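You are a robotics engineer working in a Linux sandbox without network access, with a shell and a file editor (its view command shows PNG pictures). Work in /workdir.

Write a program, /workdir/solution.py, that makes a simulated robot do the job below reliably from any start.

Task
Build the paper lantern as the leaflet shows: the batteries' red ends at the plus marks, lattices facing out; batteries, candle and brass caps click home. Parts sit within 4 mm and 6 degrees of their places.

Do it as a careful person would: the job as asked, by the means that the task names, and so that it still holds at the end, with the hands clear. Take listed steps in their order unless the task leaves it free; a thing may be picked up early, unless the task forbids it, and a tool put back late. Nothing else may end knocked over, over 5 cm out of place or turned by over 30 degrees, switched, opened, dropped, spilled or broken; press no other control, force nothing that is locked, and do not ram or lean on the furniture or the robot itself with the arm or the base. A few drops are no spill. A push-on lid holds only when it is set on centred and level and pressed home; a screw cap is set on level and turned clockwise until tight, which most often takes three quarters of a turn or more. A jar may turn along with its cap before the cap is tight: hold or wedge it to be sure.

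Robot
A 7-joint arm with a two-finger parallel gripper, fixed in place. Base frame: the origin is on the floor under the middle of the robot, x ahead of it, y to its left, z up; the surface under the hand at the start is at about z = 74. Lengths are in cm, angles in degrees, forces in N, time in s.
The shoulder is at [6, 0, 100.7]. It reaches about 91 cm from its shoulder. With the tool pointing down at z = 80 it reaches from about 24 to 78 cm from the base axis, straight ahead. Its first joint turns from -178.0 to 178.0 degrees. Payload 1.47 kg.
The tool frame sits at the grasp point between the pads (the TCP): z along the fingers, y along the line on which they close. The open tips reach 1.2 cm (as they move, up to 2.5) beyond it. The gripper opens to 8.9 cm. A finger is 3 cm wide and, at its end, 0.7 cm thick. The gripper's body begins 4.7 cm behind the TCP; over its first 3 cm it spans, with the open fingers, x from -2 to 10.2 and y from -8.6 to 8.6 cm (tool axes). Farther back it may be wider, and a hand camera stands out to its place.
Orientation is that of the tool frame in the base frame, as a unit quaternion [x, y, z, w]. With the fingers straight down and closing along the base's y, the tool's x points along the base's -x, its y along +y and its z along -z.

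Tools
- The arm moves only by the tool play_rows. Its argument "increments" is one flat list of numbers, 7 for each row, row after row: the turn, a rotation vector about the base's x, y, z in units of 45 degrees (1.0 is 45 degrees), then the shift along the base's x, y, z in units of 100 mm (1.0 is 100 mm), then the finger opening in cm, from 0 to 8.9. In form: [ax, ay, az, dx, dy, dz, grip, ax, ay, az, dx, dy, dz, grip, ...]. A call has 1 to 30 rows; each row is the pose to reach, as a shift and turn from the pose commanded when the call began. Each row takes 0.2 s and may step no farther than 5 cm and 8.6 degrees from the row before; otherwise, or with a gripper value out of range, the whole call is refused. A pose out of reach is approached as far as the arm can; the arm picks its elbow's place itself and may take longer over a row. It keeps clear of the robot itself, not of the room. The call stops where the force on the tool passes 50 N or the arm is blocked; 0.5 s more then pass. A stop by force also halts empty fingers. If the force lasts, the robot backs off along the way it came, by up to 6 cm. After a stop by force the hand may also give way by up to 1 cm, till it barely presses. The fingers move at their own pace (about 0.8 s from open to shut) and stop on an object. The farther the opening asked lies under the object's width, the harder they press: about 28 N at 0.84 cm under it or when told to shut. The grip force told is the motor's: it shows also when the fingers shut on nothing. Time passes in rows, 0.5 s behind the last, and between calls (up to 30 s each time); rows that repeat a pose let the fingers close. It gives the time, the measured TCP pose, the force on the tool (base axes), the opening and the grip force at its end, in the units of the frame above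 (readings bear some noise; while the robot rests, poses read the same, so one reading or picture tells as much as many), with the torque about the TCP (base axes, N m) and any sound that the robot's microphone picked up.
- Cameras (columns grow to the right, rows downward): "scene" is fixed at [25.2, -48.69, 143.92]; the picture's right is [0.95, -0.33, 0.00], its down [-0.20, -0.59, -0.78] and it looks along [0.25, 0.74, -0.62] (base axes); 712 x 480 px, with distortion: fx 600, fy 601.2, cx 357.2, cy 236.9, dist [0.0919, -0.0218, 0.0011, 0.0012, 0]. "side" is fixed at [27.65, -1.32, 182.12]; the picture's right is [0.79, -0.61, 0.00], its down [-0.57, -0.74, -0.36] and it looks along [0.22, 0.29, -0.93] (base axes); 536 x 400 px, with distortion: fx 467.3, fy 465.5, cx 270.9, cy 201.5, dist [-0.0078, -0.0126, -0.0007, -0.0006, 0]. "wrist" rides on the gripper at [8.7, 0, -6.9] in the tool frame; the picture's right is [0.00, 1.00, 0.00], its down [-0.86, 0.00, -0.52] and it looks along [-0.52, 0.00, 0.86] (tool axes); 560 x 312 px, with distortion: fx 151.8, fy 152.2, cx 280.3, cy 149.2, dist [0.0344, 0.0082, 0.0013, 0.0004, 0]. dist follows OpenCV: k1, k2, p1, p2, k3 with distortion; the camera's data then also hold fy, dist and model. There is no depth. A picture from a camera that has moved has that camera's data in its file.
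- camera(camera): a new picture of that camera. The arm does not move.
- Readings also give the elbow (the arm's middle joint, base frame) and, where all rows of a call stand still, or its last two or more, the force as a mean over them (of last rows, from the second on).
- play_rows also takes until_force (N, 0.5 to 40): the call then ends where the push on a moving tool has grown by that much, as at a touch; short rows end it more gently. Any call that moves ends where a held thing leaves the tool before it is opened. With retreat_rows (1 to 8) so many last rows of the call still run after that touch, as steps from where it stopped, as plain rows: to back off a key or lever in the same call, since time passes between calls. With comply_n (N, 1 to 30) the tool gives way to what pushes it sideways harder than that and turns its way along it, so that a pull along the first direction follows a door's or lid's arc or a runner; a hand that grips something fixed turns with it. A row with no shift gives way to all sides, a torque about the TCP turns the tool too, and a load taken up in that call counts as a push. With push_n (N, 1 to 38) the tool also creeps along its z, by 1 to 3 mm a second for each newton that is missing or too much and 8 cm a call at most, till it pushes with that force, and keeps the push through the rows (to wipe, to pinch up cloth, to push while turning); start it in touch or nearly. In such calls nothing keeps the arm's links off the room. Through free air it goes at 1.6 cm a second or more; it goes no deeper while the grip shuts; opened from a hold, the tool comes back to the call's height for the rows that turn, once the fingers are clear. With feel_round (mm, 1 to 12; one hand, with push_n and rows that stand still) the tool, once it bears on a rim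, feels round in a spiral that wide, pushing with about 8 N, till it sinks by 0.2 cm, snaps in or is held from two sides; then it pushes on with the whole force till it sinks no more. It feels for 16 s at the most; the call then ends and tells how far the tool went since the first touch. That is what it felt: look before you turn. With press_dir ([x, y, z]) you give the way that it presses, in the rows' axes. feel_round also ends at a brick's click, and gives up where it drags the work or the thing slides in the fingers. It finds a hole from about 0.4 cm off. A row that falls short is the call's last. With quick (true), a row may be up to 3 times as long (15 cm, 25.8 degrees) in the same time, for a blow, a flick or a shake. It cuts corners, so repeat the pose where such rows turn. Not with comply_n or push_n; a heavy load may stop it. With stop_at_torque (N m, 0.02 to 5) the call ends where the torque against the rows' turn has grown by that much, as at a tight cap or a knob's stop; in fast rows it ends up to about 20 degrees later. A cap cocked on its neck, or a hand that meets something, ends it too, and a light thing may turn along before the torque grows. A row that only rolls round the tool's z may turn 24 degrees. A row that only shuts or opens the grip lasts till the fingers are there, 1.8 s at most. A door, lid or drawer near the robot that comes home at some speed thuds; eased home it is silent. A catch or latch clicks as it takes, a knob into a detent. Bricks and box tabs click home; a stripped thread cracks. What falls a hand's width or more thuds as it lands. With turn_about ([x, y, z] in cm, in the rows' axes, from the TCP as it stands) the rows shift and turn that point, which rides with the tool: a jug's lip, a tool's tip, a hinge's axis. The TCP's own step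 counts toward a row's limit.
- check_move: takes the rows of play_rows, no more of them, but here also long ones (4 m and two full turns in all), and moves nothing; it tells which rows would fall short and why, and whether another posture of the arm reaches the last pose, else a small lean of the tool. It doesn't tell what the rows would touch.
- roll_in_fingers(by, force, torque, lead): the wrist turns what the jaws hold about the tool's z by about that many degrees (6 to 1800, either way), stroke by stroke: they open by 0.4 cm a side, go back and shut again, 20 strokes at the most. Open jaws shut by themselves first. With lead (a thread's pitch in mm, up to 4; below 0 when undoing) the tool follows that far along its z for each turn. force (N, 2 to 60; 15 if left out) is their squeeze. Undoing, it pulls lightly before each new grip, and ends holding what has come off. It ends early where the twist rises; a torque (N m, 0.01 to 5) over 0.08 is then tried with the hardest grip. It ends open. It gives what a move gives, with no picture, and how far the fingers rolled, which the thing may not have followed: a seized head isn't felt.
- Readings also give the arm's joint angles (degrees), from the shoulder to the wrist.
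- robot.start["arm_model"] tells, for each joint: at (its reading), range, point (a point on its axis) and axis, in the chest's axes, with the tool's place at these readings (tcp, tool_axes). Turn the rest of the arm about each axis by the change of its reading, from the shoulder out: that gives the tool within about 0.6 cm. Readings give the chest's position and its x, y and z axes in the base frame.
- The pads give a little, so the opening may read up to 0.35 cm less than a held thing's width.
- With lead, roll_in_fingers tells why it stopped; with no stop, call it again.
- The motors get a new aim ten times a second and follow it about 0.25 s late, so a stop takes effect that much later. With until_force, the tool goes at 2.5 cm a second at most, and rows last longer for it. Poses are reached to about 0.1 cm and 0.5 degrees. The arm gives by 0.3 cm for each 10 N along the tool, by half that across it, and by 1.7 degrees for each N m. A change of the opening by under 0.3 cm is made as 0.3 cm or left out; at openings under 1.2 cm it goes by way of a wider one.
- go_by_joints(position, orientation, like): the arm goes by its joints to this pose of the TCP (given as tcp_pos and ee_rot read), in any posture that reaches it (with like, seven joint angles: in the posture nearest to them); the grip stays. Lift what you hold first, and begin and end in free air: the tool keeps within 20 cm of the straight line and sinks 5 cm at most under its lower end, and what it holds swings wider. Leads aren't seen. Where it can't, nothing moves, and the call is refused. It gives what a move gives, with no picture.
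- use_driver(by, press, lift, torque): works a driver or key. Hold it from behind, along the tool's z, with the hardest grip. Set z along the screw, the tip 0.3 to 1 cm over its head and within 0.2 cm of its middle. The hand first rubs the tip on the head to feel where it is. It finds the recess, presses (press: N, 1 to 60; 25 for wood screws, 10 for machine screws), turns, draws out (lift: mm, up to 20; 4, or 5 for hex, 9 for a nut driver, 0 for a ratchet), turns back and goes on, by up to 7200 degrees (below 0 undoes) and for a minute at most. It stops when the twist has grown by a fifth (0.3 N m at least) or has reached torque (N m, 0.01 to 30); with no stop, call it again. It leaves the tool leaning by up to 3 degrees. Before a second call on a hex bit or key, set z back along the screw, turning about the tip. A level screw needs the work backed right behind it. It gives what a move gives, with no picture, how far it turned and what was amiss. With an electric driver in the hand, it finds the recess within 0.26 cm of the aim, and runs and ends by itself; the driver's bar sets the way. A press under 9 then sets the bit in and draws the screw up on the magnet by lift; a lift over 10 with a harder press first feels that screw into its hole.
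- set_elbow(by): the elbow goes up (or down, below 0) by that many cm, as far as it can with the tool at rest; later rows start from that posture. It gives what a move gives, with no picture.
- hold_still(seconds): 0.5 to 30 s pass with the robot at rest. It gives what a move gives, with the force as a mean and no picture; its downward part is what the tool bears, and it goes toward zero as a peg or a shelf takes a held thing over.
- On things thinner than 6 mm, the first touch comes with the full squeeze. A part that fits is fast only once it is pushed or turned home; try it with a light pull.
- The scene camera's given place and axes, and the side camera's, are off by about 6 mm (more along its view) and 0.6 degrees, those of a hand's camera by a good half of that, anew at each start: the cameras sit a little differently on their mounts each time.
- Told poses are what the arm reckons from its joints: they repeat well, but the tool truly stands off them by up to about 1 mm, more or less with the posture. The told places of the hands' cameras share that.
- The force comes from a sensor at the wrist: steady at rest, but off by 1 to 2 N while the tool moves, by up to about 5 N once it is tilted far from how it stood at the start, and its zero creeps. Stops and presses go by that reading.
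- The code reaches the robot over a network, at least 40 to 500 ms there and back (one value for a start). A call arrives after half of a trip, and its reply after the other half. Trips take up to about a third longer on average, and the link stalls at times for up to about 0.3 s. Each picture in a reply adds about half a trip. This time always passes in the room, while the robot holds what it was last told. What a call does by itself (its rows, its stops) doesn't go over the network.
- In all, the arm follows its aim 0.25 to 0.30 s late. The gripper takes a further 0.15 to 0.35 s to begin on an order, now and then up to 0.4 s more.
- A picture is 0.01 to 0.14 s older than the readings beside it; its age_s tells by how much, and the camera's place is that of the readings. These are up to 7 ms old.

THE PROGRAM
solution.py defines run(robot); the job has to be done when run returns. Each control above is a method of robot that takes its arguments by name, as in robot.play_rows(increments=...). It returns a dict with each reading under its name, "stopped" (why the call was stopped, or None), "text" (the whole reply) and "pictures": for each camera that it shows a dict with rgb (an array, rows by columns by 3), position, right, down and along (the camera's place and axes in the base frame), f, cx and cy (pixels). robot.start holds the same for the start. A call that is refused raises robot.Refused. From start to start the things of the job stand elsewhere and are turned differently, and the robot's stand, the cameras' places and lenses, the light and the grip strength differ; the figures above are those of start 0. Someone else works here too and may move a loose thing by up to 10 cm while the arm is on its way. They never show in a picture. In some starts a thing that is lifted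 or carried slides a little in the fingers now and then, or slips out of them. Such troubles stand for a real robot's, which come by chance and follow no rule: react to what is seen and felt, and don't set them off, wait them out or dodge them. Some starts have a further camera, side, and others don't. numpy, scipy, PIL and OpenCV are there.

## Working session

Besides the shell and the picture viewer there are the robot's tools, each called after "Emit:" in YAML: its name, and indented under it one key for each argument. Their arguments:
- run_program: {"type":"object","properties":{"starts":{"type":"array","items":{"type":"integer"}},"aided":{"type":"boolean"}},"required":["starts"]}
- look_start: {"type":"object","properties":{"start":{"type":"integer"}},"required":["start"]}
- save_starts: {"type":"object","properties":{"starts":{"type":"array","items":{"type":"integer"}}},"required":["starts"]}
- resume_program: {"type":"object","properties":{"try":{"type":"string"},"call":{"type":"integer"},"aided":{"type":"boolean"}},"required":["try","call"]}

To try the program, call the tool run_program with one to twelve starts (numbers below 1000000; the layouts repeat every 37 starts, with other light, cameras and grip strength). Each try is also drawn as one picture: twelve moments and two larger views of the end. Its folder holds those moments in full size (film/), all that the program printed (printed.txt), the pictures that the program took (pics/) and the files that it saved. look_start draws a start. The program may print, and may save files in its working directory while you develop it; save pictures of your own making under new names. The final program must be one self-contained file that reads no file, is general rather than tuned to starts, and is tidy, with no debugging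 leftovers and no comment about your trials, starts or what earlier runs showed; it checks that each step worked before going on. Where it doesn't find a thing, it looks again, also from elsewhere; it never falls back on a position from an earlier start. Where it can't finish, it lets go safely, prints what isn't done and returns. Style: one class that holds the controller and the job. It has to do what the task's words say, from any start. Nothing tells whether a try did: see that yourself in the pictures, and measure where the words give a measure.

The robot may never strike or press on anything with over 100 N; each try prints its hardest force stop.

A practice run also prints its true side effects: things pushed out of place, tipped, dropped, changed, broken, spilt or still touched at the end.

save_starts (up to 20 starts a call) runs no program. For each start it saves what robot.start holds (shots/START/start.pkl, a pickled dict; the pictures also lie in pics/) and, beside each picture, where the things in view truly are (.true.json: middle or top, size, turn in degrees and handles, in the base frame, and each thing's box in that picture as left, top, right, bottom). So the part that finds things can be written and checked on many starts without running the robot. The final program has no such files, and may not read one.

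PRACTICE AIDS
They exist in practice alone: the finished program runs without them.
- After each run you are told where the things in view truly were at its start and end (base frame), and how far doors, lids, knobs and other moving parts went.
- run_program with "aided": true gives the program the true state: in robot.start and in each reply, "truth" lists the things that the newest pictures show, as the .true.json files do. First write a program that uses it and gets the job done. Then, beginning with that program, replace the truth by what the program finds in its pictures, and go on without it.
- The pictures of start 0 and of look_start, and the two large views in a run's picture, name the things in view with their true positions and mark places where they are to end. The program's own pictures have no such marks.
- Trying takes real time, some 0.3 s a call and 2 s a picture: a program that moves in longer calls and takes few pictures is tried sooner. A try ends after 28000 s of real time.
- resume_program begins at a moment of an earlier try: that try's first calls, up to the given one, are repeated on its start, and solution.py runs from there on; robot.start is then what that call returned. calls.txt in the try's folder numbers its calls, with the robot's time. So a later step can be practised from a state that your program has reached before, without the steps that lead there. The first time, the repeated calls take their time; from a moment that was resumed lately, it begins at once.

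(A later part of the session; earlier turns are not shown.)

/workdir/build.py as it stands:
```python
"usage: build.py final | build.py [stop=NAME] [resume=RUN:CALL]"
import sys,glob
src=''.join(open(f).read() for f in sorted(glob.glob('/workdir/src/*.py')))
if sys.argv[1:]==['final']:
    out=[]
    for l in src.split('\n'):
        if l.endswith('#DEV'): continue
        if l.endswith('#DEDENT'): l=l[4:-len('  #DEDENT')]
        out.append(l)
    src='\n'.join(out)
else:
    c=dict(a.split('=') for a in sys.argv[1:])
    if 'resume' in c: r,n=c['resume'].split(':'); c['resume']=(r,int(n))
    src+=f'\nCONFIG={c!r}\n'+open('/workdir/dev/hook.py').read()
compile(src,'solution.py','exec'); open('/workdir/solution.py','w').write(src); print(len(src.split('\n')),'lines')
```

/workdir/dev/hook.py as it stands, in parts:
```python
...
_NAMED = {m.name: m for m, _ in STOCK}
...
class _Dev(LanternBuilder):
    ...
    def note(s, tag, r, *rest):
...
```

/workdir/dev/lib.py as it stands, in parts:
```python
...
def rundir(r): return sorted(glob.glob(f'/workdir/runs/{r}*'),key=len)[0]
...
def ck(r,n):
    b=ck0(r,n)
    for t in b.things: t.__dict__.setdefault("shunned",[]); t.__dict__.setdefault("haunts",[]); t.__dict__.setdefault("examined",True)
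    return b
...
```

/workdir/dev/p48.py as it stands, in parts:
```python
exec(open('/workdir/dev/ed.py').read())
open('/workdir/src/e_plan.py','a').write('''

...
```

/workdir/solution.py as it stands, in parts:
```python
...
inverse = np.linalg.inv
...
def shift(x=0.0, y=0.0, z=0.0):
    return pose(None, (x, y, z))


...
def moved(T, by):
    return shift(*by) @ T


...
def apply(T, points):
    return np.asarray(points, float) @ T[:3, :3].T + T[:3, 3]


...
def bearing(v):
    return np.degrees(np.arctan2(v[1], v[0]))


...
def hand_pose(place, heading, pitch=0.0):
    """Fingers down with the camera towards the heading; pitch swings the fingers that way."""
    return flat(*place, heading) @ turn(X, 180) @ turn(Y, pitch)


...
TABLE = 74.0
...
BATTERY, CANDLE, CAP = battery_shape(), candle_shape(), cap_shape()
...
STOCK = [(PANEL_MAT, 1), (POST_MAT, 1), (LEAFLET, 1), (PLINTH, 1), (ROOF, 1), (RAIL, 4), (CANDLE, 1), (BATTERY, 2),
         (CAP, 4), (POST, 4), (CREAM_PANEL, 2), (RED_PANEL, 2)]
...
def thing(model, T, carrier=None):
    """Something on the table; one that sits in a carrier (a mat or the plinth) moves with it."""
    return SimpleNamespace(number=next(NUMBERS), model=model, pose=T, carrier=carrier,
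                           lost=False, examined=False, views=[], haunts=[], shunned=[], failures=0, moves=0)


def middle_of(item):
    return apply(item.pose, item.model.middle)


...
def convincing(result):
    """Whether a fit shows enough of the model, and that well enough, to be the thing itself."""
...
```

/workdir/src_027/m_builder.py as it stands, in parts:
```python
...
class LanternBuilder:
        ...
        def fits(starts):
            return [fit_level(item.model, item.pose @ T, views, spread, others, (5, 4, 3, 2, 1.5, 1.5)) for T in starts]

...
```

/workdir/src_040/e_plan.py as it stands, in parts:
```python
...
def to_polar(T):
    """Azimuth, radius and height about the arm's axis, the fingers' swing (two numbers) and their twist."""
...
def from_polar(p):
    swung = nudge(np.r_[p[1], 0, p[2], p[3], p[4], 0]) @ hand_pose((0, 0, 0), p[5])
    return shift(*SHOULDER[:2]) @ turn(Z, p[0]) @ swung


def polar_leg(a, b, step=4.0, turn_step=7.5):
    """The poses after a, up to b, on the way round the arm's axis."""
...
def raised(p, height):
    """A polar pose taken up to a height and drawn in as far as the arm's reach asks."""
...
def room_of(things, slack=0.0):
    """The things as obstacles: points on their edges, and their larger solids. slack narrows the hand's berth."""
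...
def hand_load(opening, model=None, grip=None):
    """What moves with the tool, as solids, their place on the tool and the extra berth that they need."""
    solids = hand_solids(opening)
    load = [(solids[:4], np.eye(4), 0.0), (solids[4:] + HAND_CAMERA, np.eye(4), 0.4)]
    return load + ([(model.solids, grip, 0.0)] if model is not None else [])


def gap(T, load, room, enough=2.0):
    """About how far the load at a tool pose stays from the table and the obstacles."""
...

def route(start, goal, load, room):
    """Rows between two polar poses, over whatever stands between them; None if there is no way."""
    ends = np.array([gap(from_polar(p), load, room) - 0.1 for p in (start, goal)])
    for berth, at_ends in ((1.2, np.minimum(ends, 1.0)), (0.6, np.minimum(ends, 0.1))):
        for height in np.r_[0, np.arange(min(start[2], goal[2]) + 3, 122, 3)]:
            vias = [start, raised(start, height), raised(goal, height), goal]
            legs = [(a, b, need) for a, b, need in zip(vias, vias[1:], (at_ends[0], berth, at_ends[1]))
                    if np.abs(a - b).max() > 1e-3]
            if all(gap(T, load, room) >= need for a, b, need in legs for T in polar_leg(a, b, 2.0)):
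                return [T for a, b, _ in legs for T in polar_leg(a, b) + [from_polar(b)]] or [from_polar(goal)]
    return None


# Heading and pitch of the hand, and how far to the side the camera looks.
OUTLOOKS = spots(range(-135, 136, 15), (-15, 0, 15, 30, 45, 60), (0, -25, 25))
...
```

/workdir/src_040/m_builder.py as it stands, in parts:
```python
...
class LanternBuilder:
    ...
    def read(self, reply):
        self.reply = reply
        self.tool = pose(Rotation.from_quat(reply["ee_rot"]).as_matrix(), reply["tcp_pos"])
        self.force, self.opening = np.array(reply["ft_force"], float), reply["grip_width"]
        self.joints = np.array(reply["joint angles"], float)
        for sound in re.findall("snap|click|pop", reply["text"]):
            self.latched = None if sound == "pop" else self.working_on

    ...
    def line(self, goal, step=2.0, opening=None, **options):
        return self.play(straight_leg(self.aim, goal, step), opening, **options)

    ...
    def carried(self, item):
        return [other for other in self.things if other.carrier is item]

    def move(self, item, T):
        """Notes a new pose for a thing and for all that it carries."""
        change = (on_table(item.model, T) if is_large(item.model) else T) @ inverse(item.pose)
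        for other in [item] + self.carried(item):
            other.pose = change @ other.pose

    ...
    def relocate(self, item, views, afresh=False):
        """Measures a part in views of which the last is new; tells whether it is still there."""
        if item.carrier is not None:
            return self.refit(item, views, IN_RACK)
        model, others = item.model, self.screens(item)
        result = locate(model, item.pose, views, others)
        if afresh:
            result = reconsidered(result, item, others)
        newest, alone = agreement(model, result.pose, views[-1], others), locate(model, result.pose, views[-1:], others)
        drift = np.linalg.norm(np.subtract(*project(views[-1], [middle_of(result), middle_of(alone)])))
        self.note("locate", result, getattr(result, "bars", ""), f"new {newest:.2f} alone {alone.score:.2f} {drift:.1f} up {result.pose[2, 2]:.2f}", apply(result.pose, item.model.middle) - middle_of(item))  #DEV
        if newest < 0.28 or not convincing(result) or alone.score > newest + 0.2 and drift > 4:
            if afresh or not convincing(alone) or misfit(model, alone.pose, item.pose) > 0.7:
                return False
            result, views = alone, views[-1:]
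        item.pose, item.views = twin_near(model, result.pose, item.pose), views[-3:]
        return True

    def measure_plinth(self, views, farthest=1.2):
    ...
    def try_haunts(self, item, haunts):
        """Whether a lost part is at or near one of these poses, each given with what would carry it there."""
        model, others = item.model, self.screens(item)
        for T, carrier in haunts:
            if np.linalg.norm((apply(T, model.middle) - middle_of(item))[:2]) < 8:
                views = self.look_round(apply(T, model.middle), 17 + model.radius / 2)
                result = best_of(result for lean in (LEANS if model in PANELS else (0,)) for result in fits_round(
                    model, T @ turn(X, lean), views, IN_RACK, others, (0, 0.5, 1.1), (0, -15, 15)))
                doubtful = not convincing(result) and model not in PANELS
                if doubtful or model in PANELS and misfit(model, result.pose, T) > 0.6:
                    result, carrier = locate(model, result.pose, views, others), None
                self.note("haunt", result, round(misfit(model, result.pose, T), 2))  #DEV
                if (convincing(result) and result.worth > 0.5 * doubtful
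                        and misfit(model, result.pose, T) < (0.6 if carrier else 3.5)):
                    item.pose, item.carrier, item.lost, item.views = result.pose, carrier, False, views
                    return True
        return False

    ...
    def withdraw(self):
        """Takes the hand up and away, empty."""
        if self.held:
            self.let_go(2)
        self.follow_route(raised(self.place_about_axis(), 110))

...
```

```bash
cd /workdir && cat > dev/p49.py <<'EOF'
import re
def sub(f,a,b):
    p='/workdir/src/'+f; s=open(p).read(); assert s.count(a)==1,(f,a,s.count(a)); open(p,'w').write(s.replace(a,b))
s=open('/workdir/src/e_plan.py').read()
old=s[s.index('def route(start, goal, load, room):'):s.index('# Heading and pitch of the hand, and how far')]
sub('e_plan.py',old,'''def drawn_back(p, distance):
    """A polar pose drawn back along the fingers."""
    q = to_polar(from_polar(p) @ shift(z=-distance))
    return np.r_[q[:5], q[5] + 360 * round((p[5] - q[5]) / 360)]


def route(start, goal, load, room):
    """Rows between two polar poses, over what stands between them and out from under what overhangs them, or None."""
    ends = np.array([gap(from_polar(p), load, room) - 0.1 for p in (start, goal)])
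    for back_out, back_in, (berth, most) in itertools.product((0, 6), (0, 6), ((1.2, 1.0), (0.6, 0.1))):
        first, last = drawn_back(start, back_out), drawn_back(goal, back_in)
        leaving, arriving = np.minimum(ends, most)
        for height in np.r_[0, np.arange(min(first[2], last[2]) + 3, 122, 3)]:
            vias = [start, first, raised(first, height), raised(last, height), last, goal]
            legs = [(a, b, need) for a, b, need in zip(vias, vias[1:], (leaving, leaving, berth, arriving, arriving))
                    if np.abs(a - b).max() > 1e-3]
            if all(gap(T, load, room) >= need for a, b, need in legs for T in polar_leg(a, b, 2.0)):
                return [T for a, b, _ in legs for T in polar_leg(a, b) + [from_polar(b)]] or [from_polar(goal)]
    return None


''')
sub('m_builder.py','''    def move(self, item, T):
''','''    def is_built_in(self, result):
        """Whether a fit has landed on a part that the lantern already holds."""
        thickness = np.ptp(result.model.corners, axis=0).min()
        return any(np.linalg.norm(middle_of(part) - middle_of(result)) < 0.9 * thickness
                   for part in self.carried(self.plinth) if part.model is result.model)

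    def move(self, item, T):
''')
sub('m_builder.py','''            result, views = alone, views[-1:]
''','''            result, views = alone, views[-1:]
        if self.is_built_in(result):
            return False
''')
sub('m_builder.py','''                if (convincing(result) and result.worth > 0.5 * doubtful
''','''                if (convincing(result) and result.worth > 0.5 * doubtful and not self.is_built_in(result)
''')
sub('m_builder.py','''        """Takes the hand up and away, empty."""
        if self.held:
''','''        """Takes the hand up and away, after setting down on the spot what it still holds."""
        if self.held:
            lowest = apply(self.aim @ self.held.grip, self.held.item.model.corners)[:, 2].min()
            self.line(moved(self.aim, (TABLE - lowest) * Z), 0.3, until_force=3)
''')
EOF
python dev/p49.py && python build.py >/dev/null && cat > dev/t73.py <<'EOF'
exec(open('/workdir/dev/t16.py').read())
import pickle
for m,_ in STOCK[4:]: print(m.name,np.ptp(m.corners,axis=0).min().round(2),end='; ')
print()
for run,name,at in (('041_start99','cap',442),('041_start94','candle',101)):
    f=open(rundir(run)+'/fits.pkl','rb')
    while True:
        r=pickle.load(f)
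        if r['n']>at and r['tag']=='hold': break
    tool=r['views'][0]['tool']; model=_NAMED[name]
    things=[thing(_NAMED[m],T) for m,T,l in r['things'] if not(m==name and np.linalg.norm((T-r['pose'])[:3,3])<6)]
    load=hand_load(r['views'][0]['opening'],model,inverse(tool)@r['pose']); room=room_of(things); p=to_polar(tool)
    for g in ((17,50,81),(62.6,.3,84),(45,5,100)):
        t0=time.time(); rows=route(p,to_polar(hand_pose(g,bearing(np.array(g)))),load,room)
        print(run,g,rows and len(rows),rows and round(min(gap(T,load,room) for T in rows),2),f'{time.time()-t0:.1f}s')
rng=np.random.default_rng(0); print(max(np.abs(drawn_back(p,0)-p).max() for p in rng.uniform((-100,25,75,-45,-45,-220),(130,70,110,45,45,220),(500,6))))
for run,ks in (('041_start95',(161,162,164,165,166)),('041_start97',(182,184,185,186)),('041_start94',(208,209,210,211,212,213))):
    f=open(rundir(run)+'/fits.pkl','rb'); out=[]
    while True:
        r=pickle.load(f)
        if r['k'] in ks:
            n=max(c for c in (int(x.split('_')[-1][:-4]) for x in glob.glob(rundir(run)+'/ck_*.pkl')) if c<=r['n']); b=ck(run,n)
            out.append(b.is_built_in(SimpleNamespace(model=CAP,pose=r['pose'])))
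        if r['k']>=max(ks): break
    print(run,out)
EOF
python dev/t73.py 2>&1 | cut -c1-170; cp final_039.py solution.py
```

```text
roof 4.6; rail 1.2; candle 3.0; battery 1.36; cap 1.64; post 2.0; cream panel 0.6; red panel 0.6; 
041_start99 (17, 50, 81) 14 0.26 0.4s
041_start99 (62.6, 0.3, 84) 29 0.26 0.6s
041_start99 (45, 5, 100) 23 0.26 0.5s
041_start94 (17, 50, 81) 46 0.12 0.3s
041_start94 (62.6, 0.3, 84) 26 0.12 0.2s
041_start94 (45, 5, 100) 23 0.12 0.2s
2.313704783318826e-13
041_start95 [True, True, True, True, True]
041_start97 [True, True, True, True]
041_start94 [True, True, True, True, True, True]
```

```bash
cd /workdir && rm -rf src_042 && cp -r src src_042 && python build.py final && python dev/lint.py && awk 'length>120' solution.py | wc -l && python build.py drop=3
```

```text
2399 lines
unused def __init__
single kw return_index; single kw borderMode; single kw endpoint; single kw borderType; single kw orientation; single kw flags; 
fields never read ['spacing', 'plain']
0
2567 lines
```

Emit:
run_program:
  starts: [94,95,97,99]
  aided: true

```text
start 94: the program ran to its end; ended at 1530 s after 736 calls; force stops 0; side effects: none; picture: runs/042_start94/film.png
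truly, at the start (base frame, cm): lantern plinth middle [46.5, -4.5, 76.0], turned -166.0 degrees; grooved post middle [52.9, -24.2, 83.0], turned -87.0 degrees; grooved post middle [53.3, -30.7, 83.0], turned -87.0 degrees; grooved post middle [53.6, -37.2, 83.0], turned -87.0 degrees; grooved post middle [53.9, -43.7, 83.0], turned -87.0 degrees; cream lattice panel middle [47.6, 29.9, 80.7], turned -95.0 degrees; red lattice panel middle [46.4, 15.5, 80.7], turned -95.0 degrees; cream lattice panel middle [54.6, 29.3, 80.7], turned -95.0 degrees; red lattice panel middle [53.4, 15.0, 80.7], turned -95.0 degrees; top rail middle [31.1, -18.9, 75.3], turned 103.0 degrees; top rail middle [37.8, -29.3, 75.4], turned -87.0 degrees; top rail middle [42.8, -29.0, 75.4], turned -87.0 degrees; top rail middle [47.8, -28.8, 75.4], turned -87.0 degrees; lantern roof middle [37.5, 15.2, 77.1], turned -75.0 degrees; lantern battery middle [25.2, -51.4, 74.7], turned -60.0 degrees; lantern battery middle [48.0, -53.3, 74.7], turned -116.0 degrees
truly, at the end (base frame, cm): lantern plinth middle [46.5, -4.5, 76.0], turned -166.0 degrees; grooved post middle [53.8, -8.9, 83.0], turned 104.0 degrees; grooved post middle [50.8, 2.8, 83.0], turned -165.0 degrees; grooved post middle [42.2, -11.8, 83.0], turned 14.0 degrees; grooved post middle [39.2, -0.2, 83.0], turned -76.0 degrees; cream lattice panel middle [48.0, -10.4, 82.7], turned 14.0 degrees; red lattice panel middle [40.7, -6.0, 82.7], turned -75.0 degrees; red lattice panel middle [52.3, -3.1, 82.7], turned 105.0 degrees; top rail middle [45.1, 1.3, 89.4], turned -166.0 degrees; top rail middle [48.1, -10.3, 89.4], turned 14.0 degrees; top rail middle [40.7, -6.0, 89.4], turned -76.0 degrees; top rail middle [52.4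, -3.0, 89.4], turned -75.0 degrees; lantern roof middle [46.5, -4.5, 91.7], turned -75.0 degrees; lantern battery middle [47.4, -7.8, 77.9], turned -166.0 degrees; lantern battery middle [45.7, -1.2, 77.9], turned -166.0 degrees; electric candle middle [46.5, -4.5, 79.9], turned 106.0 degrees
The lantern is built.

start 95: the program ran to its end; ended at 1321 s after 594 calls; force stops 0; side effects: none; picture: runs/042_start95/film.png
truly, at the start (base frame, cm): lantern plinth middle [42.0, 36.9, 76.0], turned -37.0 degrees; grooved post middle [60.1, 30.5, 83.0], turned -45.0 degrees; grooved post middle [64.7, 25.9, 83.0], turned -45.0 degrees; grooved post middle [69.3, 21.3, 83.0], turned -45.0 degrees; grooved post middle [73.8, 16.6, 83.0], turned -45.0 degrees; cream lattice panel middle [15.3, 61.8, 80.7], turned -47.0 degrees; red lattice panel middle [25.0, 51.3, 80.7], turned -47.0 degrees; cream lattice panel middle [20.4, 66.6, 80.7], turned -47.0 degrees; red lattice panel middle [30.2, 56.0, 80.7], turned -47.0 degrees; top rail middle [58.1, -3.7, 74.6], turned -44.0 degrees; top rail middle [52.2, 16.6, 75.4], turned -45.0 degrees; top rail middle [55.8, 20.1, 75.4], turned -45.0 degrees; top rail middle [59.3, 23.7, 75.4], turned -45.0 degrees; lantern roof middle [20.1, 42.8, 77.1], turned -67.0 degrees; lantern battery middle [78.3, 5.9, 74.7], turned -120.0 degrees; lantern battery middle [63.6, 9.2, 75.5], turned 124.0 degrees
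truly, at the end (base frame, cm): lantern plinth middle [42.0, 36.9, 76.0], turned -37.0 degrees; grooved post middle [40.8, 45.3, 83.0], turned -127.0 degrees; grooved post middle [50.4, 38.1, 83.0], turned 143.0 degrees; grooved post middle [43.3, 28.5, 83.0], turned 53.0 degrees; grooved post middle [33.6, 35.7, 83.0], turned -37.0 degrees; cream lattice panel middle [38.5, 32.0, 82.7], turned -37.0 degrees; red lattice panel middle [46.9, 33.3, 82.7], turned 53.0 degrees; cream lattice panel middle [45.6, 41.7, 82.7], turned 143.0 degrees; red lattice panel middle [37.3, 40.5, 82.7], turned -127.0 degrees; top rail middle [45.6, 41.7, 89.4], turned -37.0 degrees; top rail middle [38.4, 32.1, 89.4], turned -37.0 degrees; top rail middle [37.3, 40.5, 89.4], turned 53.0 degrees; top rail middle [46.8, 33.3, 89.4], turned 53.0 degrees; lantern roof middle [20.1, 42.8, 77.1], turned -67.0 degrees; lantern battery middle [40.0, 34.2, 77.9], turned -37.0 degrees; lantern battery middle [44.0, 39.6, 77.9], turned -37.0 degrees
Stopped: there is no way to take a cap
Not done: brass caps, roof

start 97: the program ran to its end; ended at 1686 s after 784 calls; force stops 0; side effects: none; picture: runs/042_start97/film.png
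truly, at the start (base frame, cm): lantern plinth middle [46.5, 27.8, 76.0], turned 138.0 degrees; grooved post middle [61.8, 17.6, 83.0], turned -48.0 degrees; grooved post middle [66.2, 12.8, 83.0], turned -48.0 degrees; grooved post middle [70.6, 8.0, 83.0], turned -48.0 degrees; grooved post middle [74.9, 3.2, 83.0], turned -48.0 degrees; cream lattice panel middle [18.0, 55.9, 80.7], turned -43.0 degrees; red lattice panel middle [28.6, 46.1, 80.7], turned -43.0 degrees; cream lattice panel middle [22.7, 61.0, 80.7], turned -43.0 degrees; red lattice panel middle [33.3, 51.2, 80.7], turned -43.0 degrees; top rail middle [49.6, 0.8, 75.4], turned -48.0 degrees; top rail middle [48.9, 7.7, 75.4], turned 127.0 degrees; top rail middle [57.0, 7.5, 75.4], turned -48.0 degrees; top rail middle [60.7, 10.8, 75.4], turned -48.0 degrees; lantern roof middle [24.1, 33.7, 77.1], turned -171.0 degrees; lantern battery middle [60.3, -10.1, 75.9], turned -48.0 degrees; lantern battery middle [64.0, -6.7, 75.9], turned -48.0 degrees
truly, at the end (base frame, cm): lantern plinth middle [46.5, 27.8, 76.0], turned 138.0 degrees; grooved post middle [46.1, 36.3, 83.0], turned -132.0 degrees; grooved post middle [55.0, 28.3, 83.0], turned 138.0 degrees; grooved post middle [47.0, 19.3, 83.0], turned 48.0 degrees; grooved post middle [38.1, 27.4, 83.0], turned -42.0 degrees; cream lattice panel middle [42.5, 23.3, 82.7], turned -43.0 degrees; red lattice panel middle [51.1, 23.8, 82.7], turned 48.0 degrees; cream lattice panel middle [50.5, 32.3, 82.7], turned 138.0 degrees; red lattice panel middle [42.1, 31.9, 82.7], turned -132.0 degrees; top rail middle [50.5, 32.3, 89.4], turned -42.0 degrees; top rail middle [42.5, 23.3, 89.4], turned 138.0 degrees; top rail middle [42.0,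 31.8, 89.4], turned 48.0 degrees; top rail middle [51.0, 23.8, 89.4], turned 48.0 degrees; lantern roof middle [46.5, 27.7, 91.7], turned 138.0 degrees; lantern battery middle [48.8, 30.3, 77.9], turned 138.0 degrees; lantern battery middle [44.3, 25.2, 77.9], turned 138.0 degrees
165 353s MISHAP a post slipped out of the fingers
165 353s TROUBLE a post slipped out of the fingers
The lantern is built.

start 99: the program ran to its end; ended at 1597 s after 771 calls; force stops 0; side effects: none; picture: runs/042_start99/film.png
truly, at the start (base frame, cm): lantern plinth middle [45.1, 30.8, 76.0], turned 166.0 degrees; grooved post middle [68.6, 22.6, 83.0], turned -51.0 degrees; grooved post middle [72.7, 17.6, 83.0], turned -51.0 degrees; grooved post middle [76.8, 12.6, 83.0], turned -51.0 degrees; grooved post middle [81.0, 7.6, 83.0], turned -51.0 degrees; cream lattice panel middle [21.7, 60.3, 80.7], turned -46.0 degrees; red lattice panel middle [31.8, 50.0, 80.7], turned -46.0 degrees; cream lattice panel middle [26.7, 65.2, 80.7], turned -46.0 degrees; red lattice panel middle [36.8, 54.9, 80.7], turned -46.0 degrees; top rail middle [55.5, 6.4, 75.4], turned -51.0 degrees; top rail middle [59.4, 9.5, 75.4], turned -51.0 degrees; top rail middle [63.3, 12.7, 75.4], turned -51.0 degrees; top rail middle [67.1, 15.9, 75.4], turned -51.0 degrees; lantern roof middle [24.2, 42.8, 77.1], turned -46.0 degrees; lantern battery middle [72.1, 6.2, 75.5], turned -151.0 degrees; lantern battery middle [69.6, -1.8, 75.9], turned -51.0 degrees
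truly, at the end (base frame, cm): lantern plinth middle [45.1, 30.8, 76.0], turned 166.0 degrees; grooved post middle [52.3, 35.1, 83.0], turned 166.0 degrees; grooved post middle [40.7, 38.0, 83.0], turned -104.0 degrees; grooved post middle [49.5, 23.5, 83.0], turned 76.0 degrees; grooved post middle [37.8, 26.4, 83.0], turned -14.0 degrees; cream lattice panel middle [43.6, 24.9, 82.7], turned -14.0 degrees; red lattice panel middle [50.9, 29.3, 82.7], turned 76.0 degrees; cream lattice panel middle [46.5, 36.6, 82.7], turned 166.0 degrees; red lattice panel middle [39.3, 32.2, 82.7], turned -104.0 degrees; top rail middle [43.7, 24.9, 89.4], turned -14.0 degrees; top rail middle [46.5, 36.6, 89.4], turned -14.0 degrees; top rail middle [39.3, 32.2, 89.4], turned 77.0 degrees; top rail middle [50.9, 29.3, 89.4], turned 76.0 degrees; lantern roof middle [24.2, 42.8, 77.1], turned -46.0 degrees; lantern battery middle [45.9, 34.1, 77.9], turned 166.0 degrees; lantern battery middle [44.4, 27.4, 78.0], turned 166.0 degrees
416 798s TROUBLE there is no way for the hand
Stopped: there is no way to take a cap
Not done: brass caps, roof
```

```bash
cd /workdir; cp final_039.py solution.py; for s in 95 99; do echo == $s; n=$(grep -m1 -- "--- brass caps" runs/042_start$s/log.txt | cut -d' ' -f1); awk -v n=$n '$1>=n' runs/042_start$s/log.txt | grep "dropping\|PUSHING\|MAKING\|TROUBLE\|plan cap" | grep -v "slipped" | awk '{k=$3" "$4" "$5" "$6" "$7" "$8; if(k!=p)print; p=k}' | cut -c1-90 | head -26; grep "locate.*cap" runs/042_start$s/log.txt | tail -1 | cut -c1-130; done; awk '$1>=408 && $1<=420' runs/042_start99/log.txt | cut -c1-140
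```

```text
== 95
446 906s plan cap ('brass caps', 1) cost 1.1 open 3.4 gap 0.20 tilt 0/0 [  0.     0.     2
455 922s dropping cap [-4.09  9.32  0.  ] [44.22 46.91 96.84]
460 929s plan cap ('brass caps', 1) cost 1.1 open 3.4 gap 0.20 tilt 0/0 [  0.     0.     2
491 976s plan cap ('brass caps', 3) cost 1.1 open 3.4 gap 0.20 tilt 0/0 [  0.     0.     2
528 1043s TROUBLE there is no way to take a cap
532 1070s plan cap ('brass caps', 2) cost 3.0 open 2.3 gap 0.16 tilt 7/8 [  -0.07    0.27 
563 1128s TROUBLE there is no way to take a cap
593 1302s locate #180 cap s0.58 c1.00 n132 at[44.19 46.73 74.75]  new 0.57 alone 0.55 0.5 up 1.00 [-0.01 -0.06 -0.05]
== 99
416 798s plan cap None cost 2.7 open 2.3 gap 0.39 tilt 15/0 [  -0.39    0.39    2.92 -159.
416 798s TROUBLE there is no way for the hand
422 814s plan cap ('brass caps', 3) cost 1.1 open 2.8 gap 0.20 tilt 0/0 [  0.    0.    2.7
448 853s plan cap ('brass caps', 1) cost 1.1 open 3.4 gap 0.20 tilt 0/0 [  0.     0.     2
475 900s plan cap None cost 7.5 open 3.4 gap 0.45 tilt 8/58 [ -1.98   0.16   2.07 133.05  
494 934s plan cap ('brass caps', 0) cost 1.1 open 3.4 gap 0.20 tilt 0/0 [  0.     0.     2
503 949s dropping cap [9.58 3.7  0.  ] [34.8  29.53 96.9 ]
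515 966s PUSHING cap [34.6  29.48 74.91] [0.25 7.   0.  ] 31
527 1021s PUSHING cap [35.91 35.25 74.9 ] [-0.43  3.47  0.  ] 24
535 1067s plan cap ('brass caps', 0) cost 3.5 open 3.4 gap 0.24 tilt 8/8 [  -0.3     0.08 
544 1088s dropping cap [0.66 9.45 0.  ] [42.   21.69 96.97]
599 1167s TROUBLE a cap was not found again
711 1346s TROUBLE there is no way to take a cap
770 1590s locate #192 cap s0.72 c0.40 n28 at[36.36 37.78 74.91]  new 0.72 alone 0.70 0.4 up 1.00 [0.03 0.01 0.01]
408 786s swayed 0.6 0.32 [ 0.3 -0.2  0. ] [0.02, 0.03, 0.0]
409 789s lowered 0.0 [ 0.2 -0.1  0.7]
412 792s plinth #136 plinth s0.59 c0.34 n2336 at[45.   30.72 75.97] err[-0.1  -0.08 -0.03] yaw-0 t0 1 [ 0.03  0.12 -0.  ] 0.2
412 792s check #137 rail s0.68 c1.00 n357 at[50.8  29.2  89.45] err[-0.   -0.1   0.05] yaw-0 t180 0.15 [-0.02 -0.04  0.05] [0.68 0.64 0.68 0
412 792s --- brass caps cpu 58
416 798s locate #138 cap s0.76 c1.00 n115 at[34.81 42.99 75.7 ]  new 0.88 alone 0.89 0.0 up 1.00 [0.   0.06 0.  ]
416 798s plan cap None cost 2.7 open 2.3 gap 0.39 tilt 15/0 [  -0.39    0.39    2.92 -159.83   66.2    21.04]
416 798s TROUBLE there is no way for the hand
416 798s --- brass caps cpu 66
417 809s resync 0.13 0.1
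420 813s resync 0.16 0.1
```

```bash
cd /workdir && python build.py final && cp solution.py final_043.py && grep -c "DEV\|note(\|open(\|pickle" solution.py; grep -n "#" solution.py | grep -iv "^[0-9]*: *# -----" | cut -c1-135; sed -n 1,22p solution.py
```

```text
2399 lines
0
252:#
253:# Traits of a model:
254:#   colours: (material, points) that tell it from other things and from itself turned round
255:#   face:    the same for a flat thing that has fallen over
256:#   plan:    (material, x span, y span, weight), how it looks from above at the height plan_z
257:#   lies:    the ways in which it rests on the ground under that plan
258:#   twins:   the turns about its z that leave it the same
264:# The corners of the paper in a panel, from its middle.
474:# How far a panel may lean in its rack.
476:# A panel is the same either way up.
478:# How far a part is lifted straight up to be clear of its holder.
480:# From what lean a part that is let go falls back onto its base.
482:# The axis that points up when a part is set aside; None lays it on its side.
484:# For parts that click: the height at which the fingers press, and their opening.
486:# The least and the most rounds of working a part into its seat.
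492:# How much redder and yellower than grey the table top is.
708:# Cells per cm in the maps of the table.
710:# How far a pose may be off, along and about three axes, in the different kinds of fit.
1190:# Heading and pitch of the hand, and how far to the side the camera looks.
1225:# The least clearance, how much the fingers open to let go, and the height at which a part waits over its place.
1227:# Where on the pads a part may be held: aside from their middle, and short of the best depth.
1518:# Heading, pitch and sideways lean of the shut fingers when they push a part along x.
1563:# The middle and half the width of the area that is searched.
1565:# Radius, height and azimuths of the rounds of first pictures.
1567:# How far the arm yields for each newton: sideways, and at the most when it presses down with a long reach.
1569:# How high a part stands over its seat before it clicks, and how far a seated part may seem to be off.
1571:# The offsets that are tried in turn: for rails on their pins, for panels at their grooves, for all other parts.
"""Builds the paper lantern.

Lengths are in cm, angles in degrees and forces in N. A pose is a 4 x 4 matrix.
Every part has a model made of convex solids. The models are fitted to the edges
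in the pictures, and they keep the hand clear of everything that has been seen.
"""
import contextlib
import itertools
import re
from types import SimpleNamespace

import cv2
import numpy as np
from scipy.spatial import ConvexHull, cKDTree
from scipy.spatial.transform import Rotation

X, Y, Z = np.eye(3)
inverse = np.linalg.inv


# ---------------------------------------------------------------- poses
```

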